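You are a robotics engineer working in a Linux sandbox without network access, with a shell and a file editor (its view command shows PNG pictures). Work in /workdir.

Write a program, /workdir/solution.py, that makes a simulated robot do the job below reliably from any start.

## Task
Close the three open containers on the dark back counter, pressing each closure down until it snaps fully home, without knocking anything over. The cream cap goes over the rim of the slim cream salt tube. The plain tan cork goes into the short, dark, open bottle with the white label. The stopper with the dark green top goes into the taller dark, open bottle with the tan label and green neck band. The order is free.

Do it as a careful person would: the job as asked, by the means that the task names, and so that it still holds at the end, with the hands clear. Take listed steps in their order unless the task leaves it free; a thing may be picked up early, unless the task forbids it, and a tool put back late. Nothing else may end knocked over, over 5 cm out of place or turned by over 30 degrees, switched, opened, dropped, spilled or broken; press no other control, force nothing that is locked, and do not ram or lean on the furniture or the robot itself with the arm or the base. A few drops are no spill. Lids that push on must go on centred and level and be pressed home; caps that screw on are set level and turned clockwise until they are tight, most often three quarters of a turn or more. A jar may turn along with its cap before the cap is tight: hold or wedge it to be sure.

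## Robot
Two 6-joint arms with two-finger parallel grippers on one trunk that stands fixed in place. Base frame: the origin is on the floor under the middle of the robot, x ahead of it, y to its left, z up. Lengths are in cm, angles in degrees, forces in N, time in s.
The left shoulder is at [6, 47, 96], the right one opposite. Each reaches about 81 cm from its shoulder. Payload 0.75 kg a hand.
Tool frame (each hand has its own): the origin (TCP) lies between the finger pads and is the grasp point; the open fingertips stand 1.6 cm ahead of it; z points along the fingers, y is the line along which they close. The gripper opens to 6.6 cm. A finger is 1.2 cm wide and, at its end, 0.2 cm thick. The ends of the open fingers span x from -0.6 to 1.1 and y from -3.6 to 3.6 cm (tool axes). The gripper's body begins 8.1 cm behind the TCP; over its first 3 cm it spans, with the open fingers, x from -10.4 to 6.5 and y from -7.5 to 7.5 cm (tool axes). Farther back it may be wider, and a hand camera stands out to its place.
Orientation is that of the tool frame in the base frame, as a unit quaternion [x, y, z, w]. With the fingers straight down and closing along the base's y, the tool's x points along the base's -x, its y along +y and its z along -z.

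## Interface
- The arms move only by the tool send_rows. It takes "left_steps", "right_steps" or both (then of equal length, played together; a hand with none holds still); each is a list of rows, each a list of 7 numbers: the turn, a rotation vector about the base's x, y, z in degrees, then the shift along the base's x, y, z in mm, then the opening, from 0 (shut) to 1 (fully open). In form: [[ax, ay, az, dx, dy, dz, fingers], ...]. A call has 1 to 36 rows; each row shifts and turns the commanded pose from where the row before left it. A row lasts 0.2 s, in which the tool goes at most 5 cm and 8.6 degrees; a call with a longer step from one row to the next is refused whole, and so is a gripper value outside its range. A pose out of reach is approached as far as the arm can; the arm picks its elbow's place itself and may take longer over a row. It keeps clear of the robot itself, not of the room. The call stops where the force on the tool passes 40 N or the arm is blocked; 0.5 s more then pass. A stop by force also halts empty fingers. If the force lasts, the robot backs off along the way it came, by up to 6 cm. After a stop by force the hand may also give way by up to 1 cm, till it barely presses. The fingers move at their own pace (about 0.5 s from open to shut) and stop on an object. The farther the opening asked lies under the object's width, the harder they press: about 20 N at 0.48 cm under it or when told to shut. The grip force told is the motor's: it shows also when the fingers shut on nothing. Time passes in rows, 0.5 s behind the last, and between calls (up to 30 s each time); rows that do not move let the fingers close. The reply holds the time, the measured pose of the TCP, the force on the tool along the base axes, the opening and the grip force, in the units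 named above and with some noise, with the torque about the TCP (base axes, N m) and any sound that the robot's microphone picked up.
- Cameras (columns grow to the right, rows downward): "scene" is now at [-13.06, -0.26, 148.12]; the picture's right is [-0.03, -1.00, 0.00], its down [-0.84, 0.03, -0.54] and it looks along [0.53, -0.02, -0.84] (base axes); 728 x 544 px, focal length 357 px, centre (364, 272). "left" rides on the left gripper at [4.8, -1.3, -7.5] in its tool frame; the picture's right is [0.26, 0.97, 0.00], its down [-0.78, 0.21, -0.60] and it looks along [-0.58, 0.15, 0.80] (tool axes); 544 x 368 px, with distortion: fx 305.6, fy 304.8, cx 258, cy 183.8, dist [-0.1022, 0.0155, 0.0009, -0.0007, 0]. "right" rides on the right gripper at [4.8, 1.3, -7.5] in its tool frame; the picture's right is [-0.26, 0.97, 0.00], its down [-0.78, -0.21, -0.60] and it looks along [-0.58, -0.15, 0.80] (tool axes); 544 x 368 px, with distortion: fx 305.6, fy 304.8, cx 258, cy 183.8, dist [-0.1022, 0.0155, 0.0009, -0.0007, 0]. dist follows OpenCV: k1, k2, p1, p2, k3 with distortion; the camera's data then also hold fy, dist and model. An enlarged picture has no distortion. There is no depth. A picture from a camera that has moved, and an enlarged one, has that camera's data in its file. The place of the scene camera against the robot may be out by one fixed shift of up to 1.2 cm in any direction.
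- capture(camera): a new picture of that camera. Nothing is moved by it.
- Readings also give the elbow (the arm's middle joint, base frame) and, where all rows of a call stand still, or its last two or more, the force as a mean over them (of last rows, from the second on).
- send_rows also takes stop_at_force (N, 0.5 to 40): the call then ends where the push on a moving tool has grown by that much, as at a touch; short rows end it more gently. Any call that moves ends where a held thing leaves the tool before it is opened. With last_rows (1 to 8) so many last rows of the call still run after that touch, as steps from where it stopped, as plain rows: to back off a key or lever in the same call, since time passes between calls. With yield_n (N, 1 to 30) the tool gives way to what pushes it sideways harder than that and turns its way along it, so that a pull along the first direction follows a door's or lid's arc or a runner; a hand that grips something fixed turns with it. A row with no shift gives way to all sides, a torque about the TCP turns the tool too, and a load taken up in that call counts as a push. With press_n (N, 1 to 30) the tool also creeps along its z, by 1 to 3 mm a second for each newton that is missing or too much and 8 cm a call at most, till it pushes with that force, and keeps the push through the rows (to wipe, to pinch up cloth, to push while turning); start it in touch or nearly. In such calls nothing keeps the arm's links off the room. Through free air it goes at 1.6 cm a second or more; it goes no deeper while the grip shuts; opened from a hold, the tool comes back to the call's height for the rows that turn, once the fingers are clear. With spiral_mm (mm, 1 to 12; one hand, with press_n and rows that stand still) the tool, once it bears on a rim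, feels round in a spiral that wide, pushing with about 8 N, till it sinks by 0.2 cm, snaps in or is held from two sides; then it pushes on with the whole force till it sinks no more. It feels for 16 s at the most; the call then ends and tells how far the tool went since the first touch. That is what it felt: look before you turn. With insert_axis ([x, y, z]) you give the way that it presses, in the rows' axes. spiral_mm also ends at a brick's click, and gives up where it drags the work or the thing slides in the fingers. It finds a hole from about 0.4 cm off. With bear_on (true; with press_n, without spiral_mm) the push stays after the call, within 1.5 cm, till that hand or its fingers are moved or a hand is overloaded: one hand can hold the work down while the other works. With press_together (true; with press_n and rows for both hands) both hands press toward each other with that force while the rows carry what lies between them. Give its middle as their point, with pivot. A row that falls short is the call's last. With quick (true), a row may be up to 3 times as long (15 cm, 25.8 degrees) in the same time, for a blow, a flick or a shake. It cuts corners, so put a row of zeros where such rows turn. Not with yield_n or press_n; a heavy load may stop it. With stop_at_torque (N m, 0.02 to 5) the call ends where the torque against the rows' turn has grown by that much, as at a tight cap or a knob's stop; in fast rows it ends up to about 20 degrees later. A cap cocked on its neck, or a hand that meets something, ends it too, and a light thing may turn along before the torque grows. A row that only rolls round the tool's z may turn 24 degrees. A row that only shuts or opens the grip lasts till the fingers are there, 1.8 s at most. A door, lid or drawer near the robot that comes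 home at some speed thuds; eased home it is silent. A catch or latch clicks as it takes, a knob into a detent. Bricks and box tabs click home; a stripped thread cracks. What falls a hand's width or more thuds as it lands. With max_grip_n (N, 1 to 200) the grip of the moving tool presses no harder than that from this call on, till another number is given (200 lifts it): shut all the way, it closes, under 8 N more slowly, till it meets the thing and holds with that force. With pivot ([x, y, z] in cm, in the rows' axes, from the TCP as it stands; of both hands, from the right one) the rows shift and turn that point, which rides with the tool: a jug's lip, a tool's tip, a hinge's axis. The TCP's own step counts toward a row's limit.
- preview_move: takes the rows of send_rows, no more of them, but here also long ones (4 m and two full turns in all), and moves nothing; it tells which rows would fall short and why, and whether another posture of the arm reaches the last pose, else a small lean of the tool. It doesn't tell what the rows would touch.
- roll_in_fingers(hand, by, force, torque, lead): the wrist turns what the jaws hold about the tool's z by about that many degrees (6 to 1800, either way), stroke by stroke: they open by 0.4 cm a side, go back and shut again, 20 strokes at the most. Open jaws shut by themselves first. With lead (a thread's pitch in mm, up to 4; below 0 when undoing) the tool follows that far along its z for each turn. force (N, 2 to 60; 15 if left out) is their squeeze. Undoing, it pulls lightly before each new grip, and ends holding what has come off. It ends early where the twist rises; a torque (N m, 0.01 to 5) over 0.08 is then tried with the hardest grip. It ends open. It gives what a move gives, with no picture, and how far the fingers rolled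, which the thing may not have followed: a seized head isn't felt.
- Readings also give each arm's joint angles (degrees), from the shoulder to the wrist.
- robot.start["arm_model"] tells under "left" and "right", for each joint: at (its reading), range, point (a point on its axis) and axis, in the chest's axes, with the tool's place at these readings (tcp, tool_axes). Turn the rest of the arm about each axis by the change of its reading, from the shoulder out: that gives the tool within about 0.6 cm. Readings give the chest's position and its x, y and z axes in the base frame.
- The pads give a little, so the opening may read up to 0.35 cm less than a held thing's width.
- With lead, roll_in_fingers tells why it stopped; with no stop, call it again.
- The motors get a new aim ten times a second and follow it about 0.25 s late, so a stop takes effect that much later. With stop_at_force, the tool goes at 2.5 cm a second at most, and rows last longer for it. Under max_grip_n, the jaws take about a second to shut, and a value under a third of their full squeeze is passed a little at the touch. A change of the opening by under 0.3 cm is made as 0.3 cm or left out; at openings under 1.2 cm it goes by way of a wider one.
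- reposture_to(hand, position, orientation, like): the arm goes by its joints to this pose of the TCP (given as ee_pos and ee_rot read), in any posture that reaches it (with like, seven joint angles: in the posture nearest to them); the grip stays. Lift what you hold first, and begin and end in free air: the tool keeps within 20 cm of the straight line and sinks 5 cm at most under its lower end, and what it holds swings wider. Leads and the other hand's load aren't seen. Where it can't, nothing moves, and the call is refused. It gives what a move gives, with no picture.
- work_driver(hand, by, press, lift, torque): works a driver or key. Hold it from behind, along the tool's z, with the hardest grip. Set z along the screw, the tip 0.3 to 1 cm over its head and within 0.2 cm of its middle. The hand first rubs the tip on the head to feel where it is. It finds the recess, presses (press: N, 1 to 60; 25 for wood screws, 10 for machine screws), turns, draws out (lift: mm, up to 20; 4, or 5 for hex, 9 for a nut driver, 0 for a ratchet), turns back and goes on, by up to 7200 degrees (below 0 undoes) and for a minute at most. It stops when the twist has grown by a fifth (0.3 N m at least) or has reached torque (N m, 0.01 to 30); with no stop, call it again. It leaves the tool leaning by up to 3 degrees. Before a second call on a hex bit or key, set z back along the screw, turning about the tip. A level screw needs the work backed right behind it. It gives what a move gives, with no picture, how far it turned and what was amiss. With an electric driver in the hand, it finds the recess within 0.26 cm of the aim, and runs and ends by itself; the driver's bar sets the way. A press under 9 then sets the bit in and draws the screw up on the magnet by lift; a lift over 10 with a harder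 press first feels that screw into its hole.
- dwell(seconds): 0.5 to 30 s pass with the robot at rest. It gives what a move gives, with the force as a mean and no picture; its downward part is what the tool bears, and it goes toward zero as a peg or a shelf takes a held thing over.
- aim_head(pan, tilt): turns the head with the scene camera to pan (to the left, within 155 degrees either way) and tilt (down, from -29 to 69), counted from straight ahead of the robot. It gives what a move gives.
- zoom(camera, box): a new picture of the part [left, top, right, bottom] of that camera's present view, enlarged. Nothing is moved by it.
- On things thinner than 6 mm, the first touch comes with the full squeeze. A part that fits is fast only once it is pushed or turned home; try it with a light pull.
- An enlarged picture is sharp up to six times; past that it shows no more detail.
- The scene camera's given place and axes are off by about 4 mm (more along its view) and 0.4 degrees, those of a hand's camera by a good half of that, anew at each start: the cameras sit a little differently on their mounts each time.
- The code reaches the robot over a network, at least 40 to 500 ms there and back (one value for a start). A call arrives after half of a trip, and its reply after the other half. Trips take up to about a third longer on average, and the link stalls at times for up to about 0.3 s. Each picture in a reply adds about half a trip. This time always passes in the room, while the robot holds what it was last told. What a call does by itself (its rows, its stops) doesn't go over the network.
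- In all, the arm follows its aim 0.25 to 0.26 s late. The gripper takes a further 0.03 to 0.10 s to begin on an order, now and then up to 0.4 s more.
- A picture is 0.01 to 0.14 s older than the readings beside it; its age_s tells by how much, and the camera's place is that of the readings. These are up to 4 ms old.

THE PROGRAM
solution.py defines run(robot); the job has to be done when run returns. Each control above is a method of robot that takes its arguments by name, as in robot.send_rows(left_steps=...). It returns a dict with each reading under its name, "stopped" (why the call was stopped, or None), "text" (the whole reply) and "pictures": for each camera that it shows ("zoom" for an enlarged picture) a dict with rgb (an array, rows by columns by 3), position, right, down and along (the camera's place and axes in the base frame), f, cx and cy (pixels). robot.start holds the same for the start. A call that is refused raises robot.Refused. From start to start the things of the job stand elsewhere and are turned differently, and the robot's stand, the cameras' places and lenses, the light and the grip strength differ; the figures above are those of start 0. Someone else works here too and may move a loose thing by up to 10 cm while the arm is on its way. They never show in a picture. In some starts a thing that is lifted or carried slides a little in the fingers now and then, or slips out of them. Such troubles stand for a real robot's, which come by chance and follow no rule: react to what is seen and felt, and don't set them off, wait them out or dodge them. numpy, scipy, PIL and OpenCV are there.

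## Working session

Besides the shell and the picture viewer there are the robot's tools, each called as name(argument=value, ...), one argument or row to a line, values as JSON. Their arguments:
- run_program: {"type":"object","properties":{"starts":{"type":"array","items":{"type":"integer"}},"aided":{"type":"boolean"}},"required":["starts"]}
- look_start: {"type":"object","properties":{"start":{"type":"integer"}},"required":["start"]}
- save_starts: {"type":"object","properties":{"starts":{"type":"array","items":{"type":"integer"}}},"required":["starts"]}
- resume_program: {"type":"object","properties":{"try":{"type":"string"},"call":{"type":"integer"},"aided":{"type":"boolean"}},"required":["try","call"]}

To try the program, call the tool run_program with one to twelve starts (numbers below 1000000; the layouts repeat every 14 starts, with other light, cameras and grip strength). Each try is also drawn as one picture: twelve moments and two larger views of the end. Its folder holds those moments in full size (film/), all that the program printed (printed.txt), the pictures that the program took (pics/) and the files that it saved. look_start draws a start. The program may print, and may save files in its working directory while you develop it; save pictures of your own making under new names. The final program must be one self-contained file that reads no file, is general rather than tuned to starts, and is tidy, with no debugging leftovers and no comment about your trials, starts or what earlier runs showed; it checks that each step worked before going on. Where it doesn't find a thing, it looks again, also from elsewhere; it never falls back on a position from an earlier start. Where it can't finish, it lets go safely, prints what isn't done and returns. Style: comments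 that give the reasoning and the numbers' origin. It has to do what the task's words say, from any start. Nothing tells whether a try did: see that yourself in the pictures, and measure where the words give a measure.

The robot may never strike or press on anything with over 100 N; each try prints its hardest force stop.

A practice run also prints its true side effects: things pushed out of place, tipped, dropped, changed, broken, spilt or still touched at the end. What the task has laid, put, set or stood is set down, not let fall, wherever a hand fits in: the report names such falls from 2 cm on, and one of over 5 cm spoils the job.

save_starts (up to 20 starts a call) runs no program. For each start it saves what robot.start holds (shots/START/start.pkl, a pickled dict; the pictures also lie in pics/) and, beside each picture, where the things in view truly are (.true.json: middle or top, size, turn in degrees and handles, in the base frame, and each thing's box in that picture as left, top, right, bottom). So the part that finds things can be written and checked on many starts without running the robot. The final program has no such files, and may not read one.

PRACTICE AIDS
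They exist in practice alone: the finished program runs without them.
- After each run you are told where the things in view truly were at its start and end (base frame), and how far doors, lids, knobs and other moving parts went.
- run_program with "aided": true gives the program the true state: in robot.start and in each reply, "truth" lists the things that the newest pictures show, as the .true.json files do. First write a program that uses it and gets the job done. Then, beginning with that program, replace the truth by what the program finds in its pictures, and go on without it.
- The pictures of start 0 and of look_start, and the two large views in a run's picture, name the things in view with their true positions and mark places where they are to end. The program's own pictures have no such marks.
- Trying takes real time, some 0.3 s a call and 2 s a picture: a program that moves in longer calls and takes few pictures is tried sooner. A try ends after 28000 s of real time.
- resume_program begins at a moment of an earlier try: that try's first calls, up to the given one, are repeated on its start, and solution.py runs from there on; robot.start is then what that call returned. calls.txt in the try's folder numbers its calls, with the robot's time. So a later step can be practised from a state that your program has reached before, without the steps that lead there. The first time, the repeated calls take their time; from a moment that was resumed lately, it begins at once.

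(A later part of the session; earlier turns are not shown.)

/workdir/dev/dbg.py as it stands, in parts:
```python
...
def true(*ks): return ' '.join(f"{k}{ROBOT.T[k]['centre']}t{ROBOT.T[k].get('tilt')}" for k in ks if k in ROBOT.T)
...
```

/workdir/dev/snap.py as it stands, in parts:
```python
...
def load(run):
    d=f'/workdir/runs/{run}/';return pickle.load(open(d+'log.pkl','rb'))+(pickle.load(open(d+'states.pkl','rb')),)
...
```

```bash
cd /workdir && sed -n 620,1215p solution.py
```

```text
def scan(sight, shifts, grain):
    """The body's score at each of these shifts, which lie grain (cm) apart, in true perspective."""
    world, weights = sight.template()
    scale, scores = sight.scale(grain), []
    for part in np.array_split(shifts, len(shifts) // 250 + 1):
        uv = (sight.view.project(world[:, None] + part) + 0.5) * scale - 0.5
        scores.append(likeness(np.einsum("psc,pc->sc", sample(sight.view.features(scale), uv),
                                         np.float32(weights))))
    return np.concatenate(scores)


# ------------------------------------------------------------------- robot

class Setback(Exception):
    """A step did not work, so the job has to be looked at afresh."""


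class Link:
    """The robot's controls, with refusals as setbacks and an ear for a snap in any reply."""

    def __init__(self, robot):
        self.robot, self.start = robot, robot.start
        self.snapped = False

    def call(self, control, **arguments):
        try:
            reply = getattr(self.robot, control)(**arguments)
        except self.robot.Refused as refusal:
            raise Setback(f"{control} was refused: {refusal}") from None
        # A closure that is jogged after its snap may come loose again with a pop.
        snap, pop = (reply["text"].rfind(sound) for sound in ("snap", "pop"))
        if snap != pop:
            self.snapped = snap > pop
        return reply


def camera_pose(picture):
    axes = np.c_[picture["right"], picture["down"], picture["along"]]
    return Pose(picture["position"], Rotation.from_matrix(axes).as_matrix())


def tool_axes(yaw, tilt):
    """Fingers that close level and lean by tilt from straight down toward the bearing yaw."""
    return about_up(yaw) @ turned([0, -np.radians(tilt), 0]) @ np.diag([-1.0, 1.0, -1.0])


class Camera:
    """What the head and the hands share: a camera at self.mount on a rig at self.pose."""

    def __init__(self, link, name):
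        self.link, self.name = link, name
        self.lens = link.start["pictures"][name]
        self.counter_colour = None

    def look(self, point, radius):
        """An enlarged view that holds a ball of that radius (cm) about the point."""
        x = (self.pose @ self.mount).local(point)
        flat = x[:2] / max(x[2], 1.0)
        k1, k2 = self.lens.get("dist", (0, 0))[:2]
        r2 = min(flat @ flat, 1.5)
        size = np.array(self.lens["rgb"].shape[1::-1], float)
        centre = flat * (1 + k1 * r2 + k2 * r2 * r2) * self.lens["f"]
        centre += self.lens["cx"], self.lens["cy"]
        share = 2 * radius * self.lens["f"] / max(x[2], 1.0) / size[1]
        half = size / 2 * np.clip(share, 1 / 6, 1)  # no more detail past six times
        centre = np.clip(centre, half, size - half)
        box = np.r_[centre - half, centre + half].tolist()
        reply = self.link.call("zoom", camera=self.name, box=box)
        return View(reply["pictures"]["zoom"], self, self.mount)

    def overview(self):
        """A view of the whole work area. The first one gives the counter's colour."""
        view = self.look(MIDDLE + 4 * UP, 38)
        if self.counter_colour is None:
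            self.counter_colour = np.median(view.on_counter(opponent(np.log(view.rgb))), (0, 1))
        return view


class Head(Camera):
    def __init__(self, link):
        super().__init__(link, "scene")
        self.mount = Pose([0, 0, 0])
        link.call("aim_head", pan=0, tilt=50)  # at the middle of the work area
        picture = link.call("capture", camera=self.name)["pictures"][self.name]
        self.pose = camera_pose(picture)
        self.first_view = View(picture, self, self.mount)


class Posture:
    """The elbow-up, wrist-down posture of an arm for a tool pose, in closed form."""

    UPPER, FORE, HAND = 30.59, 30.0, 19.97  # link lengths, from the joints in arm_model

    def __init__(self, shoulder, tool):
        wrist = tool.p - self.HAND * tool.z
        span = wrist - shoulder
        reach = norm(span)
        side = unit(np.cross(UP, span))
        cosine = (self.UPPER ** 2 + reach ** 2 - self.FORE ** 2) / (2 * self.UPPER * reach)
        upper = turned(-side * np.arccos(np.clip(cosine, -1, 1))) @ unit(span)
        elbow = shoulder + self.UPPER * upper
        fore = unit(wrist - elbow)
        hinge = unit(np.cross(fore, tool.z))
        self.tool, self.reach = tool, reach
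        # The joints: waist, shoulder, elbow, forearm roll, wrist pitch, wrist spin.
        self.axes = np.array([UP, side, side, fore, hinge, tool.z])
        self.points = np.array([shoulder, shoulder, elbow, wrist, wrist, wrist])

    def levers(self, point):
        """How a point that rides with the hand moves for a radian of each joint."""
        return np.cross(self.axes, point - self.points)

    @property
    def spin(self):
        """The last joint's angle in degrees; its stops are at 175 either way."""
        return np.degrees(np.arctan2(*self.axes[4] @ self.tool.R[:, :2]))

    def strain(self):
        """0 when at ease, 1 just short of a stretched arm, a straight wrist, a joint's stop,
        or the wall, which may run right along the robot's side, 60 cm from its middle."""
        _, _, side, fore, hinge, z = self.axes
        shoulder, elbow = self.points[1:3]
        stoop, roll, pitch = angle(UP, unit(elbow - shoulder)), angle(side, hinge), angle(fore, z)
        knuckle = elbow + 5.5 * np.cross(UP, side)  # where the upper arm is cranked
        return max(ramp(self.reach, 52, 59), ramp(stoop, 55, 66), ramp(roll, 30, 140),
                   ramp(pitch, 35, 14), ramp(pitch, 105, 122), ramp(abs(self.spin), 110, 165),
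                   ramp(-knuckle[1], 53, 56))

    def distance(self, x):
        """From the two long links, taken as rods 9 cm thick."""
        shoulder, elbow, wrist = self.points[1:4]
        return np.minimum(rod_distance(x, shoulder, elbow), rod_distance(x, elbow, wrist)) - 4.5


class Arm(Gripper, Camera):
    """One arm. Its motors read the tool at self.read; the cameras put it at self.pose."""

    OPEN = 6.6
    FRICTION = 15.0  # about the most that the joints add to the force reading
    STILL = (np.zeros(3), np.zeros(3))
    SHOULDER = np.eye(6)[1]
    # How far each joint gives under load (radians per N cm), from its lag against its torque.
    GIVE = np.radians([0, 1 / 320, 1 / 600, 1 / 600, 1 / 600, 0])

    def __init__(self, link, name):
        Camera.__init__(self, link, name)
        self.side = 1 if name == "left" else -1
        self.shoulder = np.add(link.start["arm_model"][name]["point"][1],
                               link.start["chest position"])
        self.shift_error, self.wrist_error = np.zeros(3), np.zeros(3)
        self.opening = 1.0
        self.drag = self.FRICTION  # the upward force that is read while the hand sinks freely
        self.bumps = []  # poses at which the hand met something that it did not expect
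        self.held = self.grip = None  # the thing in the fingers and its pose in the tool frame
        self.take(link.start)
        self.command = self.read
        self.mount = self.read.inv() @ camera_pose(self.lens)

    def take(self, reply):
        """Take in a reply's readings."""
        self.read = Pose(reply[self.name + "_ee_pos"],
                         Rotation.from_quat(reply[self.name + "_ee_rot"]).as_matrix())
        self.gap = reply[self.name + "_finger_gap"]
        self.force = np.array(reply[self.name + "_wrist_force"])
        self.posture = Posture(self.shoulder, self.read)
        self.pose = self.read.moved(self.shift_error, self.wrist_error @ self.posture.axes[3:])
        self.carry()

    def carry(self):
        if self.held:
            self.held.pose = self.pose @ self.grip

    def learn(self):
        """Keep what a fit found. The turn is put down to the three wrist joints, so that it
        carries over to other postures."""
        self.shift_error, turn = self.read.way_to(self.pose)
        self.wrist_error = np.linalg.solve(self.posture.axes[3:].T, turn)
        if self.held:
            self.grip = self.pose.inv() @ self.held.pose

    def find_fingers(self, view):
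        """Correct the camera's mount, which may be 1 cm off, by where it shows the fingers."""
        shifts = cube(1.0, 0.07)
        shift = shifts[scan(Sight(view, self), shifts, 0.06).argmax()]
        fingers = Gripper(self.pose.moved(shift), self.gap)
        sight = Sight(view, fingers)
        refine([sight], {fingers: slack(0.1, 0.2)}, 0.1)
        if sight.support() > 0.7:
            self.mount = view.mount = fingers.pose.inv() @ view.pose

    def reading_for(self, pose):
        """What is read when the tool truly has this pose."""
        read = pose
        for _ in range(2):
            axes = Posture(self.shoulder, read).axes[3:]
            read = pose.moved(-self.shift_error, -self.wrist_error @ axes)
        return read

    def distance(self, x):
        return np.minimum(super().distance(x), self.posture.distance(x))

    def send(self, steps):
        """Play (shift in cm, turn in radians) steps, one a row."""
        rows = [np.r_[np.degrees(turn), 10 * shift, self.opening].tolist() for shift, turn in steps]
        reply = self.link.call("send_rows", **{self.name + "_steps": rows})
        self.take(reply)
        for step in steps:
            self.command = self.command.moved(*step)
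        trouble = reply["stopped"]
        if trouble and self.gap > 1.2:
            self.bumps.append(self.pose)
        if "short by" in reply["text"] or norm(self.command.p - self.read.p) > 7:
            trouble = trouble or "the arm fell short"
        if trouble:
            self.command = self.read
        if self.held and self.gap < 1.2:  # no closure is that thin anywhere
            trouble, self.held = f"the {self.held.name} slipped out of the fingers", None
        if trouble:
            raise Setback(trouble)

    def set_gap(self, gap):
        self.opening = gap / self.OPEN
        self.send([self.STILL] * 2)

    def move(self, shift, turn, speed):
        """At up to speed cm and 6 degrees a row."""
        count = int(max(norm(shift) / speed, np.degrees(norm(turn)) / 6)) + 1
        steps = [(shift / count, turn / count)] * count + [self.STILL]
        self.drag = self.FRICTION
        for first in range(0, len(steps), 36):
            self.send(steps[first:first + 36])

    def go(self, pose, speed=2.0):
        """Straight to a true pose. Friction and weight leave the hand up to 2 cm short of it."""
        self.move(*self.command.way_to(self.reading_for(pose)), speed)

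    def go_on(self, pose):
        """Farther in the direction of the last move, so that the command keeps its lead."""
        self.move(*self.pose.way_to(pose), 0.5)

    def turn_joints(self, change):
        posture = Posture(self.shoulder, self.command)
        step = change @ posture.levers(self.command.p) / 2, change @ posture.axes / 2
        self.send([step, step, self.STILL])

    def dip(self, point, drop, turns=0):
        """Lower a point of the tool frame by the shoulder, adding these turns of the joints.

        Straight moves wobble, as each joint sticks and slips in its turn. So only the shoulder
        lowers the hand, while friction keeps the other joints nearly as they were aimed.
        """
        lever = self.posture.levers(self.pose.world(point))[1]
        self.turn_joints(turns - self.SHOULDER * drop / lever[2])

    def above(self, pose, height):
        """The pose from which the shoulder alone brings the tool that far down into this one."""
        posture = Posture(self.shoulder, pose)
        lever = posture.levers(pose.p)[1]
        return pose.moved(height * lever / lever[2], height * posture.axes[1] / lever[2])

    def steering(self, spot, goal):
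        """How far a spot of the hand would miss the goal on its arc about the shoulder, and
        the turns that mend it. They go to the waist and the wrist, whose dead bands of about
        0.3 degrees are the smallest."""
        levers = self.posture.levers(spot)
        landing = np.eye(3)[:, :2] - np.outer(UP, levers[1, :2] / levers[1, 2])
        miss = (goal - spot) @ landing
        use = np.array([1, 0, 0, 0.5, 1, 0])
        turns = use * (miss @ np.linalg.pinv(use[:, None] * levers @ landing))
        turns *= max(1, 0.08 / max(norm(miss), 0.01))  # the arm ignores steps under 0.8 mm
        return norm(miss), turns / max(1, norm(turns) / np.radians(2))

    def lower(self, point, goal, near, hover):
        """Bring a point of the tool frame down toward the goal, till it is under hover cm above
        it and aimed at it within near cm. Gives False if it touches down a little early."""
        for _ in range(50):
            spot, force = self.pose.world(point), self.force[2]
            height = spot[2] - goal[2]
            miss, turns = self.steering(spot, goal)
            if force > self.drag + 8:  # twice the reading's scatter
                if height > 0.9:
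                    self.bumps.append(self.pose)
                    self.dip(point, -2.0)
                    raise Setback(f"the {self.name} hand met something on its way down")
                self.drag = min(self.drag + 3, self.FRICTION)  # in case it was friction after all
                return False
            if height < 0.06 or (height < hover and miss < near):
                break
            on_course = height > hover + 3 * max(0, miss - 0.15)
            drop = np.clip(0.4 * (height - hover), 0.15, 0.6) * on_course
            self.dip(point, drop, turns * (miss > near / 2))
            if self.pose.world(point)[2] < spot[2] - 0.1:
                self.drag = np.clip(max(force, self.force[2]), 3, self.FRICTION)
        return True

    def drop_in(self, point, goal):
        """From a hover, go down in one quick step, which leaves the hand least time to stray.
        Tells whether the point sank past the goal; if not, it is raised clear again."""
        def height():
            return self.pose.world(point)[2] - goal[2]

        for _ in range(6):
            if not self.lower(point, goal, 0.04, 0.35):
                break
            self.dip(point, 0.6 + max(0, min(height(), 0.35)))  # on a rim, 0.6 cm gives about 5 N
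            if -0.3 < height() < 0.12:
                self.dip(point, 0.3)
            if height() < 0.12:  # or else the step only took up the shoulder's dead band
                break
        if height() < -0.3:
            return True
        clear = max(height(), 0) + 0.3
        self.dip(point, -1.8)
        for _ in range(12):
            if height() < clear:
                self.dip(point, -0.4)
        self.dip(point, 1.0)  # half of the dead band
        return False

    def press(self, point, travel, limit):
        """Push a point of the tool frame straight down, 3 N harder at each step, until a
        snap is heard, it has gone travel cm or the force has passed limit N. Then ease off."""
        start = self.pose.world(point)
        lead = self.read.way_to(self.command)
        for _ in range(24):
            spot = self.pose.world(point)
            if self.link.snapped or start[2] - spot[2] > travel or self.force[2] > limit:
                break
            # A container tilts along with the least sideways drift, so that is steered out.
            drift, turns = self.steering(spot, np.r_[start[:2], spot[2]])
            push = -3 * self.posture.levers(spot)[:, 2] * self.GIVE
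            self.turn_joints(push * (drift < 0.25) + turns * (drift > 0.05))
        drift = (self.pose.world(point) - start) * [1, 1, 0]
        shift, turn = self.command.way_to(self.read.moved(*lead).moved(-drift))
        self.send([(shift / 4, turn / 4)] * 4)


# --------------------------------------------------------------- the scene

PAIRS = {"cork": "short", "stopper": "tall", "cap": "tube"}
LYING = {"cork": (90, 78), "stopper": (90, 70), "cap": (90,)}  # leans that their profiles allow
HOME = 1.6  # how far a closure's foot lies under the rim when it is home
STARTED = 0.25  # and how far at least when it is past the rim, allowing for the fit's error
# Match scores: a thing in clear view gives 0.45 to 0.9, the bare counter 0.1.
SEEN = 0.25  # enough where the thing is expected
FOUND = 0.4  # enough as the best of a search over the whole counter


def standing(name):
    return [Pose(UP * COUNTER_Z)]


def resting(name):
    """The ways a thing can rest on the counter over the origin. A closure may have fallen
    on its head or its side, with its peg up or down; that is tried every 30 degrees."""
    if name not in PAIRS:
        return standing(name)
    ways = [(0, 0), (0, 180), *itertools.product(range(0, 360, 30), LYING[name])]
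    poses = [Pose([0, 0, 0], about_up(yaw) @ turned([0, np.radians(lean), 0]))
             for yaw, lean in ways]
    return [pose.moved(Thing(name, pose).way_onto(UP * COUNTER_Z)) for pose in poses]


def play(thing):
    """How a thing that rests on the counter can be off."""
    return slack([1, 1, 0.05], [3, 3, 20]) if thing.lying else slack([1, 1, 0], 0)


def wrong_way_round(sight):
    """The cap's outline is the same either way round. But the rim of its open end is over 1.13
    times as bright as what lies inside it, and that of its closed end under 1.03 times."""
    cap, view = sight.body, sight.view
    eye = cap.pose.local(view.pose.p)
    closed = eye[2] > 0  # the end that should face the camera
    end = closed * cap.shape.height * UP
    ring = circle(36)[sight.visible(1.2 * circle(36) + end)] if cap.name == "cap" else ()
    if len(ring) < 18 or abs(unit(eye - end)[2]) < 0.3:  # hidden, or seen edge-on
        return False
    rim, inside = sample(view.tone[..., 0],
                         view.project(cap.pose.world([r * ring + end for r in (1.36, 1.05)])))
    return (np.median(rim / inside) > 1.1) == closed


class Scene:
    """Where the things are. The head camera sets the frame; the hands are fitted into it."""

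    def __init__(self, link):
        self.head = Head(link)
        self.arms = [Arm(link, "left"), Arm(link, "right")]
        self.cameras = [self.head] + self.arms
        self.things = {}
        self.clutter = KDTree(np.zeros((0, 3)))  # points where other things may be
        self.glassware = np.zeros((0, 3))  # those of them that are too tall for a shadow
        self.wary = True  # whether the hands must keep off those
        self.cooler = np.array([200.0, 0, 0])  # out of the way until it has been found
        self.spots = {}  # where each closure first stood: bare counter, fit to put one down on
        self.mishaps = []  # tool poses at which a step failed

    def missing(self):
        return [name for name in SHAPES if name not in self.things]

    def depth(self, name):
        """How far a closure's foot lies under its container's rim; -inf if it is elsewhere."""
        closure, container = self.things.get(name), self.things.get(PAIRS.get(name))
        if closure and container and norm(closure.pose.p - container.top) < 2.5:
            return container.top[2] - closure.pose.p[2]
        return -np.inf

    def sight(self, view, thing):
        others = [t for t in self.things.values() if t.name != thing.name]
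        return Sight(view, thing, others + self.arms)

    def sights(self, view):
        """Of the things that are not held and show well enough."""
        held = [arm.held for arm in self.arms]
        sights = [self.sight(view, t) for t in self.things.values() if t not in held]
        return [s for s in sights if s.share > 0.3]

    def score(self, view, thing):
        """How well the view shows the thing just where it is supposed, clear of the others."""
        sight = self.sight(view, thing)
        beyond, left, _ = thing.middle - self.cooler
        room = min([max(-beyond, left)] + [b.distance(thing.middle) for b in sight.blockers])
        if sight.share < 0.3 or room < 0.5 or wrong_way_round(sight):
            return 0.0
        return Match([sight], 0).score * sight.share ** 0.3

    def fit(self, view, thing, reach, loose):
        """Move the thing to where the view shows it, if that is within reach."""
        match = Match([self.sight(view, thing)], reach)
        if match.score > 0.6 * SEEN:
            follow([match], {thing: loose})
            refine([self.sight(view, thing)], {thing: loose})

    def candidates(self, view, name, poses):
        """The likeliest places on the counter for a thing in one of these poses, best first."""
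        grain = max(0.22, 0.12 * SHAPES[name].radius)
        # A thing's looks change with its place, so each 14 cm tile has its own template.
        steps, found = np.arange(-7.2, 7.2, grain), []
        shifts = lattice(steps, steps, [0]).reshape(-1, 3)
        for tile in lattice((27, 41, 55), range(-35, 36, 14), [0]).reshape(-1, 3):
            for pose in poses:
                sight = Sight(view, Thing(name, pose.moved(tile)))
                if sight.share > 0.5:
                    scores = scan(sight, shifts, grain)
                    for _ in range(3):
                        best = shifts[scores.argmax()]
                        found.append((scores.max(), Thing(name, sight.body.pose.moved(best))))
                        scores[norm(shifts - best) < 6 * grain] = 0
        apart = []
        for _, thing in sorted(found, key=lambda f: -f[0]):
            if len(apart) < 12 and all(norm(thing.middle - t.middle) > 6 * grain for t in apart):
                apart.append(thing)
        return sorted(apart, key=lambda thing: -self.score(view, thing))

    def inspect(self, camera, guess, poses=()):
        """Fit a thing in a close view, as guessed and in these poses at that place. Keeps
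        the best fit, and tells whether it was good enough for that."""
        view = camera.look(guess.middle, 0.55 * guess.shape.height + 2)
        place = guess.middle * [1, 1, 0]
        things = [Thing(guess.name, p) for p in [guess.pose] + [p.moved(place) for p in poses]]
        for thing, reach in itertools.product(things, (1, 0.5)):
            self.fit(view, thing, reach, play(thing))
        scores = [self.score(view, thing) for thing in things]
        # A near tie goes to the pose that points the same way as the guess.
        best = things[np.argmax(np.add(scores, [0.03 * t.pose.z @ guess.pose.z for t in things]))]
        if max(scores) > FOUND:
            self.things[guess.name] = best
            if guess.name in PAIRS:
                self.spots.setdefault(guess.name, place + UP * COUNTER_Z)
        return max(scores) > FOUND

    def find(self, name, views, ways=resting):
        """Search these views for a thing on the counter. Tells whether it was found."""
        return any(self.inspect(view.rig, guess, ways(name))
                   for view in views for guess in self.candidates(view, name, ways(name))[:3])

    def find_on_container(self, name):
        """Tells whether a closure is seen on its container."""
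        container = self.things.get(PAIRS.get(name))
        if not container:
            return False
        closure = Thing(name, Pose(container.top - UP * HOME))
        view = self.head.look(closure.top, 4)
        sight = Sight(view, closure, self.arms, above=0 if name == "cap" else HOME)
        follow([Match([sight], 1.5)], {closure: slack([0.06, 0.06, 1], 0)})
        refine([sight], {closure: slack([0.02, 0.02, 1], 0.5)})
        # The bare tube is half a likeness of its cap, but bears out only a third of its outline.
        if Match([sight], 0).score < FOUND or sight.support() < 0.6:
            return False
        self.things[name] = closure
        return self.depth(name) > -0.6

    def update(self, views):
        """Look for each thing where it may be expected, and else search these views."""
        held = [arm.held.name for arm in self.arms if arm.held]
        for name in SHAPES:
            if name in held:
                continue
            old = self.things.pop(name, None)
            at_rest = old and old.lowest()[2] < COUNTER_Z + 0.5
            poses = resting(name) if at_rest and old.lying else ()  # it may have rolled on
            if not (at_rest and self.inspect(self.head, old, poses) or self.find_on_container(name)
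                    or self.find(name, views)):
                self.things.pop(name, None)

    def doubted(self, arm, views):
        """Refit the hand. Gives the things that the head or the hand should see but doesn't."""
        seen = self.align(arm, views[1], 1.5, slack(0.4, 1.5))
        verdicts = {s.body: s.body in seen for s in self.sights(views[1]) if s.share > 0.7}
        for sight in self.sights(views[0]):
            world = sight.outline()[0]
            # The arms' solids are rough, so what shows within 2 cm of them may be hidden.
            clear = np.all([in_sight(world, self.head.pose.p, a.distance, 2) for a in self.arms], 0)
            if Match([sight], 0.3).score > SEEN:
                verdicts[sight.body] = True
            elif sight.share * clear.mean() > 0.5:
                verdicts[sight.body] = False
        return [t for t, there in verdicts.items() if not there and self.depth(t.name) < -1]

    def watch(self, arm, wanted):
        """Tells whether all is still where it was; what has been moved is found again."""
        views = [self.head.overview(), arm.overview()]
        calm = True
        for old in self.doubted(arm, views):
            riders = [self.things[name] for name in PAIRS
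                      if PAIRS[name] == old.name and self.depth(name) > STARTED]
            if self.find(old.name, views):
                shift = self.things[old.name].middle - old.middle
                for rider in riders:
                    rider.pose = rider.pose.moved(shift)
                calm &= norm(shift) < 0.7
            elif old is wanted or old.name not in PAIRS:  # another closure is likely just hidden
                raise Setback(f"the {old.name} is no longer where it was")
        return calm

    def align(self, arm, view, reach, loose):
        """Fit the hand to the things that its camera shows within reach. Gives those things."""
        matches = [Match([sight], reach) for sight in self.sights(view)]
        matches = [m for m in matches if m.score > SEEN]
        seen = [m.sights[0].body for m in matches]
        follow(matches, {arm: loose})
        refine([self.sight(view, thing) for thing in seen], {arm: loose})
        arm.carry()
        arm.learn()
        return seen

    def calibrate(self, views):
        """Fit the cameras, which sit differently on their mounts each time, to the things."""
        for arm, view in zip(self.arms, views[1:]):
            arm.find_fingers(view)
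            # 6 degrees of error show as 4 cm from up here, and the head adds its 1.2 cm.
            rough = Match(self.sights(view), 5.5, rolls=(-6, -3, 0, 3, 6), sizes=(0.97, 1, 1.03))
            follow([rough], {arm: slack(0.7, 4)})
            self.align(arm, view, 1.5, slack(0.7, 4))
        loose = {self.head: slack([0, 0, 0.8], [0.4, 0.4, 0])}
        loose.update({arm: slack(0.7, 2) for arm in self.arms})
        loose.update({t: play(t) for t in self.things.values()})
        refine([sight for view in views for sight in self.sights(view)], loose, 0.4)
        for arm in self.arms:
            arm.learn()

    def find_cooler(self):
        """Its handle is within the hand's sweep when a bottle stands at that end of the counter.
        The door's frame is the only large ring that is darker than what lies on both sides."""
        places = lattice(np.arange(35, 65, 0.4), np.arange(-46, -10, 0.4), [0]).reshape(-1, 1, 3)
        contrast = 0
        # The right arm hides one part of it before it is parked, and another after.
        for view in self.head.first_view, self.head.look(MIDDLE, 100):
            inner, frame, outer = (
                sample(np.log(view.tone[..., 0]), view.project(places + cooler_frame(out)))
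                for out in (-3, 0, 3))
            contrast = np.maximum(contrast, ramp(np.minimum(inner, outer) - frame, 0, 0.4))
        scores = contrast.mean(1)
        self.cooler = places[scores.argmax(), 0]

    def map_clutter(self, view):
        """Find where other things may stand. The counter is smooth and of one colour, so over
        each spot, nothing rises past the height at which the head sees bare counter again."""
        colour = opponent(np.log(cv2.GaussianBlur(view.rgb, (0, 0), 1.2)))
        rough = cv2.GaussianBlur(norm(colour - cv2.GaussianBlur(colour, (0, 0), 3)), (0, 0), 4)
        # The mottle gives up to 0.026; the camera's grain adds what the smoothest parts show.
        smooth = rough < np.hypot(0.026, np.percentile(view.on_counter(rough), 10))
        bare = smooth & (abs(colour - view.rig.counter_colour) < (0.75, 0.18, 0.12)).all(2)
        known = np.zeros(bare.shape, np.uint8)
        for thing in self.things.values():
            outline = cv2.convexHull(np.int32(Sight(view, thing).outline()[1]))
            if outline is not None:
                cv2.fillConvexPoly(known, outline, 1)
        known = cv2.dilate(known, np.ones((23, 23)))  # as far as the blurs spread an edge
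        # The counter shows through a tumbler, so gaps of its size (8 by 13 cm) are filled in.
        disc = cv2.getStructuringElement(cv2.MORPH_ELLIPSE, (int(8 / view.pixel(MIDDLE)) | 1,) * 2)
        crowded = cv2.morphologyEx(np.uint8(~bare & (known == 0)), cv2.MORPH_CLOSE, disc)
        spots = lattice(range(20, 72, 2), range(-48, 49, 2), [COUNTER_Z]).reshape(-1, 1, 3)
        cells = spots + UP * np.arange(0, 40, 2)[:, None]
        bare, crowded, known = (
```

```bash
cd /workdir && sed -n 1215,1520p solution.py
```

```text
        bare, crowded, known = (
            sample(np.float32(mask), view.project(cells), cv2.BORDER_REPLICATE) > 0.5
            for mask in (bare, crowded, known))
        bare &= ~crowded | (cells[..., 2] > COUNTER_Z + 13)
        strange = np.logical_and.accumulate(~bare, 1) & ~known
        filled = np.logical_or.accumulate(strange[:, ::-1], 1)[:, ::-1]
        for thing in self.things.values():
            filled &= norm((spots - thing.middle)[..., :2]) > thing.shape.radius + 3
        # Specks under 4 cm are the counter's mottle; what is hidden up to 8 cm stands farther back.
        filled &= filled[:, 2:3] & strange[:, :4].any(1, keepdims=True)
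        self.clutter = KDTree(cells[filled])
        # From 10 cm up; over 24 cm, what the head sees is the back wall.
        self.glassware = cells[:, :13][filled[:, :13] & filled[:, 5:6]]


# ---------------------------------------------------------------- planning

BARRED = 100.0  # the cost of a pose that cannot be taken
TURNING = 1 / 300  # and of a degree of spin in the wrist
STAND_OFF = 6.0  # routes end this far above their goal; the hand may sag by 2 cm of it
FINAL = 2.8  # the last stretch, in short steps, begins this high: just over that sag
HIGH = 104.0  # a TCP this high carries a closure over every bottle
BEARINGS = range(-180, 180, 12)
# The hand leans at most this far either way, with 2.5 cm between its body and the counter.
LEAN_BACK, LEAN_FORTH = -34, 44
# How far under its top a closure is pinched: as low as leaves the fingers clear of the
# bottle's rim or of the counter, so that it can slide a little and still be held.
PINCH = {"cork": 0.8, "stopper": 0.9, "cap": 0.95}
PUSHER = np.array([0.7, 0, 1.6])  # the lowest corner of the shut fingertips on a leaning hand


def end_on(axis, axes):
    """Whether fingers with these axes close along a closure's axis instead of across it."""
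    return abs(axis @ axes[:, 1]) > 0.7


def grasp_pose(closure, axes):
    """The fingers' ends reach just past the point that they pinch, and a little farther round
    a lying closure, which could else be squeezed out."""
    point = closure.at_height(closure.shape.height - PINCH[closure.name])
    if end_on(closure.pose.z, axes):
        point = closure.middle
    past = 0.55 if closure.lying else 0.25
    return Pose(point + past * axes[:, 2] - axes @ Gripper.TIP, axes)


def push_pose(closure, axes):
    return Pose(closure.top - axes @ PUSHER, axes)


def upright_pose(grip, axes, foot):
    """The tool pose, near these axes, that stands the held closure upright on the point foot."""
    axes = turned(swing(axes @ grip.z, UP)) @ axes
    return Pose(foot - axes @ grip.p, axes)


def stand_off(pose):
    """Up, and back along the fingers, which keeps the goal in the hand camera's picture."""
    return pose.moved(STAND_OFF * (UP + pose.z * [1, 1, 0] / min(pose.z[2], -0.6)))


def upright_tilt(grip):
    """The tilt of the hand at which a closure in this grip is upright."""
    return np.degrees(np.arctan2(-grip.z[0], -grip.z[2]))


def resting_tilts(grip):
    """Costs and tilts for putting down a closure in this grip: the best, and 10 degrees, which
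    takes least room. It should stand, or else lie flat; from halfway between it would tumble."""
    tilts = np.arange(LEAN_BACK, LEAN_FORTH + 1, 2)
    leans = angle([tool_axes(0, tilt) @ grip.z for tilt in tilts], UP)
    costs = np.where(leans < 18, leans / 6, 12 + abs(leans - 85) / 3) + abs(tilts - 10) / 30
    return [(cost, tilt) for cost, tilt in zip(costs, tilts) if cost == costs.min() or tilt == 10]


def wide_gap(closure):
    """The fingers come down on a slant of up to 30 degrees, and deeper round a lying closure."""
    return Arm.OPEN if closure.lying else 2 * closure.shape.radius + 2.4


def repeats(pose, earlier):
    """How many of the earlier poses this one resembles."""
    return sum(ramp(np.degrees(norm(pose.way_to(other)[1])), 50, 15)
               for other in earlier if norm(other.p - pose.p) < 12)


def cheapest(options):
    return min(options, key=lambda option: option[0], default=(BARRED, None))


class Planner:
    """Weighs poses and routes of one arm, at work on the named closure, against the scene as
    it was last seen. The methods named best_ give a cost and a tool pose."""

    def __init__(self, scene, arm, name=None):
        self.scene, self.arm = scene, arm
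        self.other, = (a for a in scene.arms if a is not arm)
        self.closure, self.container = scene.things.get(name), scene.things.get(PAIRS.get(name))
        self.others = [t for t in scene.things.values() if t not in (self.closure, arm.held)]
        self.solid = np.vstack([t.skin() for t in self.others] + [scene.cooler + COOLER])
        self.gap = wide_gap(self.closure) if self.closure else arm.gap
        self.retakes = {}  # costs that have been worked out already, by place and bearing

    def posture(self, pose):
        return Posture(self.arm.shoulder, pose)

    def risk(self, pose, room=3.0):
        """Grows as the arm is strained, or has less than that much room (cm) about it."""
        scene, posture = self.scene, self.posture(pose)
        strain = posture.strain()
        if strain >= 1:
            return BARRED
        hand, corners = Gripper(pose, self.gap), pose.world(Gripper.CORNERS)
        free = min(hand.distance(self.solid).min(),
                   posture.distance(self.solid).min(), self.other.distance(corners).min() - 2,
                   corners[1:, 2].min() - COUNTER_Z, box_distance(corners, *DECK).min())
        if self.arm.held and room > 3:
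            free = min(free, norm(self.solid - pose.world(self.arm.grip.p)).min() - 1.5)
        # The clutter's hull is only a guess, so it gets a wider berth than the known things.
        crowding = ramp(scene.clutter.query(corners, distance_upper_bound=8)[0], 8, 0) ** 2
        if free < 0.5 or crowding.mean() > 0.5 or (
                scene.wary and crowding.max() > 0.1 and any(hand.distance(scene.glassware) < 2.5)):
            return BARRED
        return (strain ** 2 + 6 * ramp(free, room, 0.5) ** 2 + 4 * crowding.max() ** 2
                + 5 * crowding.mean() + 5 * repeats(pose, self.arm.bumps))

    def eyes(self, pose):
        return np.array([(pose @ self.arm.mount).p, self.scene.head.pose.p])

    def blindness(self, pose, thing, point):
        """The shares of a ring round the point that the hand's and the head's camera miss."""
        ring = point + 1.5 * circle(8)
        others = [t for t in self.others if t is not thing and t.distance(ring).min() < 15]
        hand = [Gripper(pose, 2 * self.closure.shape.radius), self.posture(pose)]
        shares = []
        for eye, bodies in zip(self.eyes(pose), (others, hand + others)):
            seen = ring
            for body in bodies:
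                seen = seen[in_sight(seen, eye, body.distance, 0.2)]
            shares.append(1 - len(seen) / len(ring))
        return shares

    def descent(self, pose):
        """The stages of the way down to a pose, from the last to the first."""
        return pose, self.arm.above(pose, FINAL), stand_off(pose)

    def straddles(self, pose):
        """Whether the fingers, shut on a closure, would meet a thing that they clear when open."""
        return any(Gripper(p, 2).distance(self.solid).min() < 0.5 for p in self.descent(pose))

    def stand_cost(self, pose):
        """Glare, shade and friction depend on the bearing, so one that has failed is shunned."""
        risk = 0.0
        for stage in self.descent(pose):
            if (risk := max(risk, self.risk(stage))) >= BARRED:
                break
        return risk + 1.5 * repeats(pose, self.scene.mishaps)

    def pick_cost(self, pose):
        cost = self.stand_cost(pose)
        if cost < BARRED:
            cost += 2 * self.blindness(pose, self.closure, self.closure.middle)[0]
        return cost + self.turning(pose)

    def place_cost(self, pose):
        cost, mouth = self.stand_cost(pose), self.container.top
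        if cost < BARRED:
            hand, head = self.blindness(pose, self.container, mouth)
            # Two views from alike directions tell little about the distance along them.
            rays = unit(self.eyes(pose) - mouth)
            cost += 2 * hand ** 2 + 2 * head ** 2 + 0.7 * ramp(angle(*rays), 45, 10)
        return cost

    def turning(self, pose):
        return TURNING * abs(self.posture(pose).spin - self.arm.posture.spin)

    def grasps(self):
        """Grips on the closure, each with the tool poses that give it."""
        axis = self.closure.pose.z
        square = heading(axis) + np.c_[0:360:90]
        for tilt in (10, 20, 30, 40) if axis[2] > 0.7 else np.linspace(LEAN_BACK, LEAN_FORTH, 9):
            for yaws in square if self.closure.lying else [BEARINGS]:
                poses = [grasp_pose(self.closure, tool_axes(yaw, tilt)) for yaw in yaws]
                yield poses[0].inv() @ self.closure.pose, poses

    def places(self, grip):
        """Costs and tool poses for putting a closure in this grip on its container. A tilt of
        about 22 degrees shows the hand's camera most of the mouth, and one over 60 none of it."""
        tilt, mouth = upright_tilt(grip), self.container.top
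        if end_on(grip.z, np.eye(3)) or not -92 < tilt < 62:
            return []
        poses = [upright_pose(grip, tool_axes(yaw, tilt), mouth) for yaw in BEARINGS]
        cost = min(((tilt - 22) / 25) ** 2, abs(tilt) / 15)
        return [(cost + self.place_cost(pose), pose) for pose in poses]

    def retake_cost(self, closure):
        """Of a closure that has been put down. If it lies, only a hand that leans fully over
        its top can stand it up."""
        cost = 5 * ramp(norm(self.solid - closure.middle).min(), 9, 2) ** 2
        if closure.lying:
            along = heading(closure.pose.z)
            key = (*np.rint(closure.middle[:2]), round(along / 12))
            if key not in self.retakes:
                grasps = tool_axes(along, LEAN_BACK), tool_axes(along + 180, LEAN_FORTH)
                self.retakes[key] = min(self.stand_cost(grasp_pose(closure, g)) for g in grasps)
            cost += min(self.retakes[key], 20)
        return cost + 25 * (closure.lean > 135)  # on its head, it is worse off than on its side

    def rests(self, grip):
        """Costs and tool poses for putting a closure in this grip down on the counter: where
        one first stood, or farther from the counter's edge."""
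        name, options = self.closure.name, []
        spots = [spot + [x, 0, 0] for spot in self.scene.spots.values() for x in (0, 7)]
        for (cost, tilt), spot, yaw in itertools.product(resting_tilts(grip), spots, BEARINGS[::2]):
            pose = Pose([0, 0, 0], tool_axes(yaw, tilt))
            pose.p = Thing(name, pose @ grip).way_onto(spot)
            if (risk := self.stand_cost(pose)) < BARRED and not self.straddles(pose):
                options.append((cost + risk + self.retake_cost(Thing(name, pose @ grip)), pose))
        return options

    def best_grasp(self, ends):
        """For taking the closure, in view of the ends (places or rests) that a grip allows."""
        options = []
        for grip, poses in self.grasps():
            picks = [(cost, pose) for pose in poses
                     if (cost := self.pick_cost(pose)) < BARRED and not self.straddles(pose)]
            after = picks and [(cost, self.posture(pose).spin) for cost, pose in ends(grip)]
            for cost, pose in picks if after else ():
                spin = self.posture(pose).spin
                cost += min(then + TURNING * abs(spin - there) for then, there in after)
                options.append((cost, pose))
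        return cheapest(options)

    def best_end(self, ends):
        return cheapest((cost + self.turning(pose), pose) for cost, pose in ends(self.arm.grip))

    def best_pick(self):
        return self.best_grasp(self.places)

    def best_place(self):
        return self.best_end(self.places)

    def best_recovery(self):
        return self.best_grasp(self.rests)

    def best_rest(self):
        return self.best_end(self.rests)

    def best_push(self):
        """For pressing on a closure with the fingertips, as steeply as may be."""
        poses = [push_pose(self.closure, tool_axes(yaw, tilt))
                 for tilt in (8, 20, 35) for yaw in BEARINGS]
        return cheapest((self.pick_cost(p) + 3 * (1 + p.z[2]), p) for p in poses)

    def leg_cost(self, start, end):
        """The mean risk, taken every 3 cm, times the length in metres."""
        shift, turn = start.way_to(end)
        length = norm(shift) + 10 * norm(turn)  # the hand's corners lie 10 cm off its axis
        count = int(length / 3) + 1
        total = 0.0
        for share in (np.arange(count) + 1) / count:
            total += 0.2 + self.risk(start.moved(share * shift, share * turn), 5)
            if total > BARRED:
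                return BARRED * min(length, 1)
        return total / count * length / 100

    def crossing(self, a, b):
        """The poses from a to b; the long way round if the short one meets the wrist's stop."""
        short = a.toward(b, 0.5)
        long = short.moved(0, np.pi * UP)
        spin = (self.posture(a).spin + self.posture(b).spin) / 2
        if abs(self.posture(short).spin - spin) < abs(self.posture(long).spin - spin):
            return [a, b]
        return [a, long, b]

    def route(self, goal, floor=0):
        """The cost and the poses of the best way up, across (above floor if possible) and
        down. Far out, the arm reaches high only if it also draws back."""
        start, ends = self.arm.pose, []
        for end in (start, goal):
            back = unit((self.arm.shoulder - end.p) * [1, 1, 0])
            tops = [end.moved(rise * UP) for rise in range(5, 31, 5)]
            tops += [end.moved(rise * (UP + 0.4 * back)) for rise in range(10, 31, 5)]
            ends.append([(self.leg_cost(end, top) + 0.03 * max(0, floor - top.p[2]), top)
                         for top in [end] + [top for top in tops if top.p[2] < HIGH + 8]])
        best = np.inf, None
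        for (up, a), (down, b) in sorted(itertools.product(*ends), key=lambda e: e[0][0] + e[1][0]):
            if up + down < best[0]:
                poses = self.crossing(a, b)
                cost = up + down + sum(self.leg_cost(*leg) for leg in itertools.pairwise(poses))
                best = cheapest([best, (cost, [start, *poses, goal])])
        return best


# ----------------------------------------------------------------- the job

class Job:
    def __init__(self, robot):
        self.link = Link(robot)
        self.scene = Scene(self.link)
        self.things = self.scene.things
        self.snapped = set()
        self.goal = None  # the tool pose that the present step works toward

    def attempt(self, step, *arguments):
        """Take a step, and tell whether it worked."""
```

```bash
cd /workdir && sed -n 1520,1860p solution.py
```

```text
        """Take a step, and tell whether it worked."""
        try:
            step(*arguments)
        except (Setback, ValueError, cv2.error) as setback:  # the last two: a view shows too little
            print(f"Setback: {setback}")
            if self.goal:
                self.scene.mishaps.append(self.goal)
            self.goal = None
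            return False
        return True

    def still_open(self):
        """A closure rests 1 mm short of home till it snaps, so the sound counts as well."""
        return [name for name in PAIRS
                if name not in self.snapped or self.scene.depth(name) < HOME - 0.3]

    # Looking round

    @staticmethod
    def park_pose(arm):
        """Higher than the bottles, out of the head's view, and facing the work."""
        return Pose([23, 26 * arm.side, HIGH + 2], tool_axes(-50 * arm.side, 0))

    def begin(self):
        scene = self.scene
        for arm in scene.arms:
            arm.go(self.park_pose(arm))
        views = [camera.overview() for camera in scene.cameras]
        for name in SHAPES:
            scene.find(name, views[:1], standing)
        scene.calibrate(views)
        scene.find_cooler()
        scene.map_clutter(views[0])
        if scene.missing():
            self.survey()

    def survey(self):
        """Draw both hands back and see where everything is."""
        scene = self.scene
        for arm in scene.arms:
            self.park(arm)
        views = [camera.overview() for camera in scene.cameras]
        scene.update(views)
        scene.map_clutter(views[0])
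        for arm in scene.arms:
            self.attempt(self.search, arm)
            self.park(arm)

    def search(self, arm):
        """Look for what is missing from over the counter, behind what hides it from the head:
        across it, toward its back, and out to this arm's side."""
        for x, y, yaw in (38, 14, -90), (30, 8, 0), (34, 2, 90):
            planner = Planner(self.scene, arm)
            pose = Pose([x, y * arm.side, HIGH], tool_axes(yaw * arm.side, 0))
            if self.scene.missing() and planner.risk(pose) < 1.5 and self.travel(planner, pose):
                views = [arm.overview()]
                for name in self.scene.missing():
                    self.scene.find(name, views)

    # Getting about

    def travel(self, planner, goal):
        """Go to the goal, looking round every 12 cm or 45 degrees. Stops and gives False if
        there is no clear way or something has been moved."""
        cost, poses = planner.route(goal)
        if cost >= BARRED:
            self.scene.mishaps.append(goal)
            return False
        for start, end in itertools.pairwise(poses):
            shift, turn = start.way_to(end)
            count = int(np.ceil(max(norm(shift) / 12, np.degrees(norm(turn)) / 45) - 0.01))
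            for k in range(count):
                planner.arm.go(start.toward(end, (k + 1) / count))
                if not self.scene.watch(planner.arm, planner.closure):
                    return False
        return True

    def approach(self, arm, name, best):
        """Stand off from the pose that the Planner method best picks, and give that pose."""
        for _ in range(8):
            planner = Planner(self.scene, arm, name)
            cost, self.goal = best(planner)
            if cost >= BARRED:
                raise Setback(f"the {arm.name} hand has no room to work on the {name}")
            if self.travel(planner, stand_off(self.goal)):
                return self.goal
        raise Setback(f"the {arm.name} hand finds no clear way")

    def rise(self, arm):
        """Go straight up, clear of whatever the fingers are at."""
        if not arm.held and arm.opening == 0 and arm.gap > 0.5:
            arm.set_gap(min(arm.gap + 2, arm.OPEN))
        tip = arm.pose.world(Gripper.TIP)
        free = [t.distance(tip) for t in self.things.values() if t is not arm.held]
        if min(free + [tip[2] - COUNTER_Z]) < 5:
            arm.move(STAND_OFF * UP, np.zeros(3), 1.0)

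    def park(self, arm):
        """The way is not watched, so it goes high over anything that may have been moved."""
        if norm(arm.pose.p - self.park_pose(arm).p) > 4:
            self.rise(arm)
            for pose in Planner(self.scene, arm).route(self.park_pose(arm), HIGH)[1][1:]:
                arm.go(pose)
            if not arm.held:
                arm.set_gap(arm.OPEN)

    # Taking a closure up and putting it down

    def sight_closure(self, arm, closure):
        view = arm.look(closure.middle, 5)
        seen = self.scene.align(arm, view, 1.0, slack(0.4, 0.5))
        if closure not in seen:
            raise Setback(f"the {closure.name} is not under the hand")
        self.scene.fit(view, closure, 0.3, play(closure))

    def pick(self, arm, name, best):
        axes = self.approach(arm, name, best).R
        if self.things[name].lean > 45:  # just how it lies shows only from close by
            self.scene.inspect(arm, self.things[name], resting(name))
            axes = self.approach(arm, name, best).R
        closure = self.things[name]

        def aim():
            return grasp_pose(closure, axes).world(Gripper.TIP)

        arm.set_gap(wide_gap(closure))
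        self.sight_closure(arm, closure)
        arm.go(arm.above(grasp_pose(closure, axes), FINAL), 1.0)
        self.sight_closure(arm, closure)
        for hover in (1.4, 0.12, 0.12, 0.12):
            free = arm.lower(Gripper.TIP, aim(), 0.15, hover)
            self.sight_closure(arm, closure)
            miss = norm(arm.pose.world(Gripper.TIP) - aim())
            if miss < 0.3 or not free:
                break
        if miss > 0.55:  # half a finger's width
            raise Setback(f"the fingers did not get round the {name}")
        arm.set_gap(0)
        width = closure.shape.height if end_on(closure.pose.z, axes) else 2 * closure.shape.radius
        if abs(arm.gap + 0.15 - width) > 0.35:  # the pads give up to 0.35 cm
            self.let_go(arm, closure)
            raise Setback(f"the fingers missed the {name}")
        arm.held = closure
        arm.learn()
        arm.grip.p[1] -= arm.pose.local(closure.middle)[1]  # the jaws centre it
        self.rise(arm)
        self.sight_grip(arm)

    def sight_grip(self, arm):
        """See how the closure sits in the fingers, where it may have slid or swivelled."""
        closure, tip = arm.held, Pose(Gripper.TIP)
        view = arm.look(closure.middle, 3.5)
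        for swivel in np.radians([0, 15, -15, 30, -30]):
            closure.pose = arm.pose @ tip.moved(0, [0, swivel, 0]) @ tip.inv() @ arm.grip
            for reach in 1.2, 0.3:
                self.scene.fit(view, closure, reach, slack(0.3, 4))
            if self.scene.sight(view, closure).support() > 0.62:  # a good fit has over 0.75
                return arm.learn()
        arm.carry()
        raise Setback(f"the {closure.name} sits badly in the fingers")

    def let_go(self, arm, closure):
        """On the counter, a closure may then settle any way up, so it has to be found anew."""
        arm.held = None
        if self.scene.depth(closure.name) < STARTED:
            del self.things[closure.name]
        arm.set_gap(wide_gap(closure))

    def put_down(self, arm):
        """Lower the held closure till the counter bears it with about 5 N."""
        closure = arm.held
        goal = self.approach(arm, closure.name, Planner.best_rest)
        arm.go(arm.above(goal, FINAL), 1.0)
        low = arm.pose.local(closure.lowest())
        arm.lower(low, goal.world(low), 0.3, 0.7)
        arm.press(low, 1.3, arm.drag + 5)
        self.let_go(arm, closure)

    # Closing a container

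    def fit_mouth(self, arm, container, near, far, reach):
        """Fit the held closure against its container in a view of the hand and one of the
        head. Tells whether both bear the result out."""
        scene, closure = self.scene, arm.held
        scene.fit(near, closure, reach, slack(0.2, 2))
        scene.fit(far, container, reach, play(container))
        arm.learn()
        for span in reach, 0.25:
            # The glass has outlines within its outline, so from the hand alone it fits at more
            # than one distance. Hence all shifts of the hand are tried on both views together.
            shifts = cube(span, 0.08)
            scores = -0.03 * norm(shifts / span) ** 2
            for view, thing, sign in (near, container, -1), (far, closure, 1):
                sight = scene.sight(view, thing)
                if len(sight.points):
                    scores += scan(sight, sign * shifts, 0.06) * ramp(len(sight.points), 5, 50)
            arm.pose = arm.pose.moved(shifts[scores.argmax()])
            arm.carry()
            sights = [scene.sight(v, t) for v in (near, far) for t in (container, closure)]
            refine(sights, {arm: slack(0.2, 0.7), closure: slack(0.2, 2),
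                            container: slack([0.1, 0.1, 0], 0)}, 0.12)
            arm.learn()
        # A closure shows over 0.8 of its outline, or 0.65 against a dark background from
        # afar; the faint glass, over 0.55. A fit that is 2 mm off shows about 0.3.
        return (sights[0].support() > 0.45 and sights[1].support() > 0.7
                and (sights[3].support() > 0.55 or len(sights[3].points) < 25))

    def sight_mouth(self, arm, container, reach):
        middle = (container.top + arm.held.middle) / 2
        radius = 2.7 + norm(container.top - middle)
        views = arm.look(middle, radius), self.scene.head.look(middle, radius + 1)
        if not any(self.fit_mouth(arm, container, *views, r) for r in (reach, 1.2)):
            raise Setback(f"the {arm.held.name} is not clearly seen over its container")
        if wrong_way_round(self.scene.sight(views[1], arm.held)):
            arm.grip = arm.grip @ Pose(arm.held.shape.height * UP, np.diag([1, -1, -1]))
            arm.carry()
            raise Setback("the cap is upside down")

    def enter(self, arm):
        """Get the held closure started on its container. The fit has 0.5 mm of play and the
        hand strays by as much, so it may land on the rim. Sliding it from there would tip the
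        container along, so it is lifted and aimed again."""
        name = arm.held.name
        axes = self.approach(arm, name, Planner.best_place).R
        container = self.things[PAIRS[name]]
        self.sight_grip(arm)
        self.sight_mouth(arm, container, 1.2)
        arm.go(arm.above(upright_pose(arm.grip, axes, container.top), FINAL), 1.0)
        self.sight_mouth(arm, container, 0.8)
        arm.go_on(arm.above(upright_pose(arm.grip, axes, container.top), 1.5))
        arm.lower(arm.grip.p, container.top, 0.15, 0.8)
        for _ in range(5):
            self.sight_mouth(arm, container, 0.5)
            if arm.held.lean > 6:  # it has turned in the fingers, and would jam
                break
            if self.scene.depth(name) > STARTED or arm.drop_in(arm.grip.p, container.top):
                self.sight_mouth(arm, container, 0.5)
                off = norm((arm.held.pose.p - container.top)[:2])
                if self.scene.depth(name) > STARTED and off < 0.7:  # the tube may lean along
                    return
                break
        raise Setback(f"the {name} would not go on")

    def put_on(self, arm, name):
        self.pick(arm, name, Planner.best_pick)
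        closure = arm.held
        for _ in range(4):
            if self.attempt(self.enter, arm) or self.link.snapped:
                # Past 25 N the closure would only slide in the fingers.
                self.attempt(arm.press, arm.grip.p, HOME - self.scene.depth(name) + 0.5, 25)
                self.let_go(arm, closure)
            if not arm.held:
                return
            self.rise(arm)

    def recover(self, arm, name):
        """Put a badly lying closure elsewhere; one on its head gets as far as its side."""
        self.pick(arm, name, Planner.best_recovery)
        self.put_down(arm)

    def push(self, arm, name):
        """Press a closure home with the shut fingertips: a tight one slides in a grip."""
        axes = self.approach(arm, name, Planner.best_push).R
        closure = self.things[name]
        self.sight_closure(arm, closure)
        arm.go(arm.above(push_pose(closure, axes), FINAL), 1.0)
        self.sight_closure(arm, closure)
        arm.lower(PUSHER, closure.top, 0.15, 1.0)
        self.sight_closure(arm, closure)
        arm.set_gap(0)
        arm.lower(PUSHER, closure.top, 0.1, 0.3)
        if norm((arm.pose.world(PUSHER) - closure.top)[:2]) > 0.5:
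            raise Setback(f"the fingers are not over the {name}")
        arm.press(PUSHER, HOME - self.scene.depth(name) + 1.2, 36)  # the arm stops itself at 40 N

    def advance(self, name, wary):
        """Take the next step with this closure, by the hand that is better placed for it."""
        if name not in self.things or PAIRS[name] not in self.things:
            raise Setback(f"the {name} or its container is not in sight")
        # A hand that leans far over to a fallen closure could sweep a glass down. For an upright
        # one it leans little, so there a shadow mistaken for a glass need not bar it for good.
        self.scene.wary = wary or self.things[name].lean > 45
        ways = [(Planner.best_pick, self.put_on), (Planner.best_recovery, self.recover)]
        if self.scene.depth(name) > STARTED:
            ways = [(Planner.best_push, self.push)]
        for best, step in ways:
            cost, arm = cheapest((best(Planner(self.scene, arm, name))[0], arm)
                                 for arm in self.scene.arms if not arm.held)
            if cost < BARRED:
                return step(arm, name)
        raise Setback(f"neither hand can get at the {name}")

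    def tidy(self):
        """Leave both hands empty and drawn back, and the scene freshly seen."""
        for _ in range(4):
            for arm in self.scene.arms:
                if arm.held and self.attempt(self.rise, arm):
                    self.attempt(self.put_down, arm)
            if self.attempt(self.survey) and not any(arm.held for arm in self.scene.arms):
                return

    def work(self):
        """Each closure gets 8 rounds; a fall on its head uses three, and a push one more."""
        rounds = dict.fromkeys(PAIRS, 8)
        if not self.attempt(self.begin):
            self.attempt(self.begin)
        while names := [name for name in self.still_open() if rounds[name] > 0]:
            name = max(names, key=rounds.get)
            rounds[name] -= 1 if name in self.things else 3
            self.link.snapped = False
            self.attempt(self.advance, name, rounds[name] > 4)
            self.tidy()
            if self.link.snapped:
                self.snapped.add(name)

    def report(self):
        for name in self.still_open():
            print(f"Not done: the {name} is not snapped home on its container.")
        for arm in self.scene.arms:
            if arm.held:
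                print(f"Not done: there was no safe place to put the {arm.held.name} down.")
        if not self.still_open():
            print("All three closures have snapped home.")


def run(robot):
    try:
        job = Job(robot)
    except Setback as setback:
        print(f"Not done: no container is closed, because {setback}")
        return
    job.work()
    job.report()
```

```bash
cd /workdir && for s in 1 2 4; do python3 - <<E
import json,glob
for f in sorted(glob.glob('shots/$s/**/*.true.json',recursive=True)):
    d=json.load(open(f)); d=d if isinstance(d,list) else next((v for v in d.values() if isinstance(v,list)),[])
    r=[(t.get('name'),t.get('middle')) for t in d if t.get('name') in('salt tube','gin bottle')]
    if r: print($s,r);break
else: print($s,'none')
E
done; md5sum solution.py runs/035_start3010/solution.py runs/036_start3023/solution.py; cat runs/03[56]_*/printed.txt | sort | uniq -c
```

```text
1 [('salt tube', None), ('gin bottle', None), ('gin bottle', None)]
2 [('salt tube', None), ('gin bottle', None), ('gin bottle', None)]
4 [('salt tube', None), ('gin bottle', None), ('gin bottle', None)]
34ea8dce7788db57065506e85fb8c8bf  solution.py
34ea8dce7788db57065506e85fb8c8bf  runs/035_start3010/solution.py
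34ea8dce7788db57065506e85fb8c8bf  runs/036_start3023/solution.py
     14 All three closures have snapped home.
      1 Setback: the cork would not go on
```

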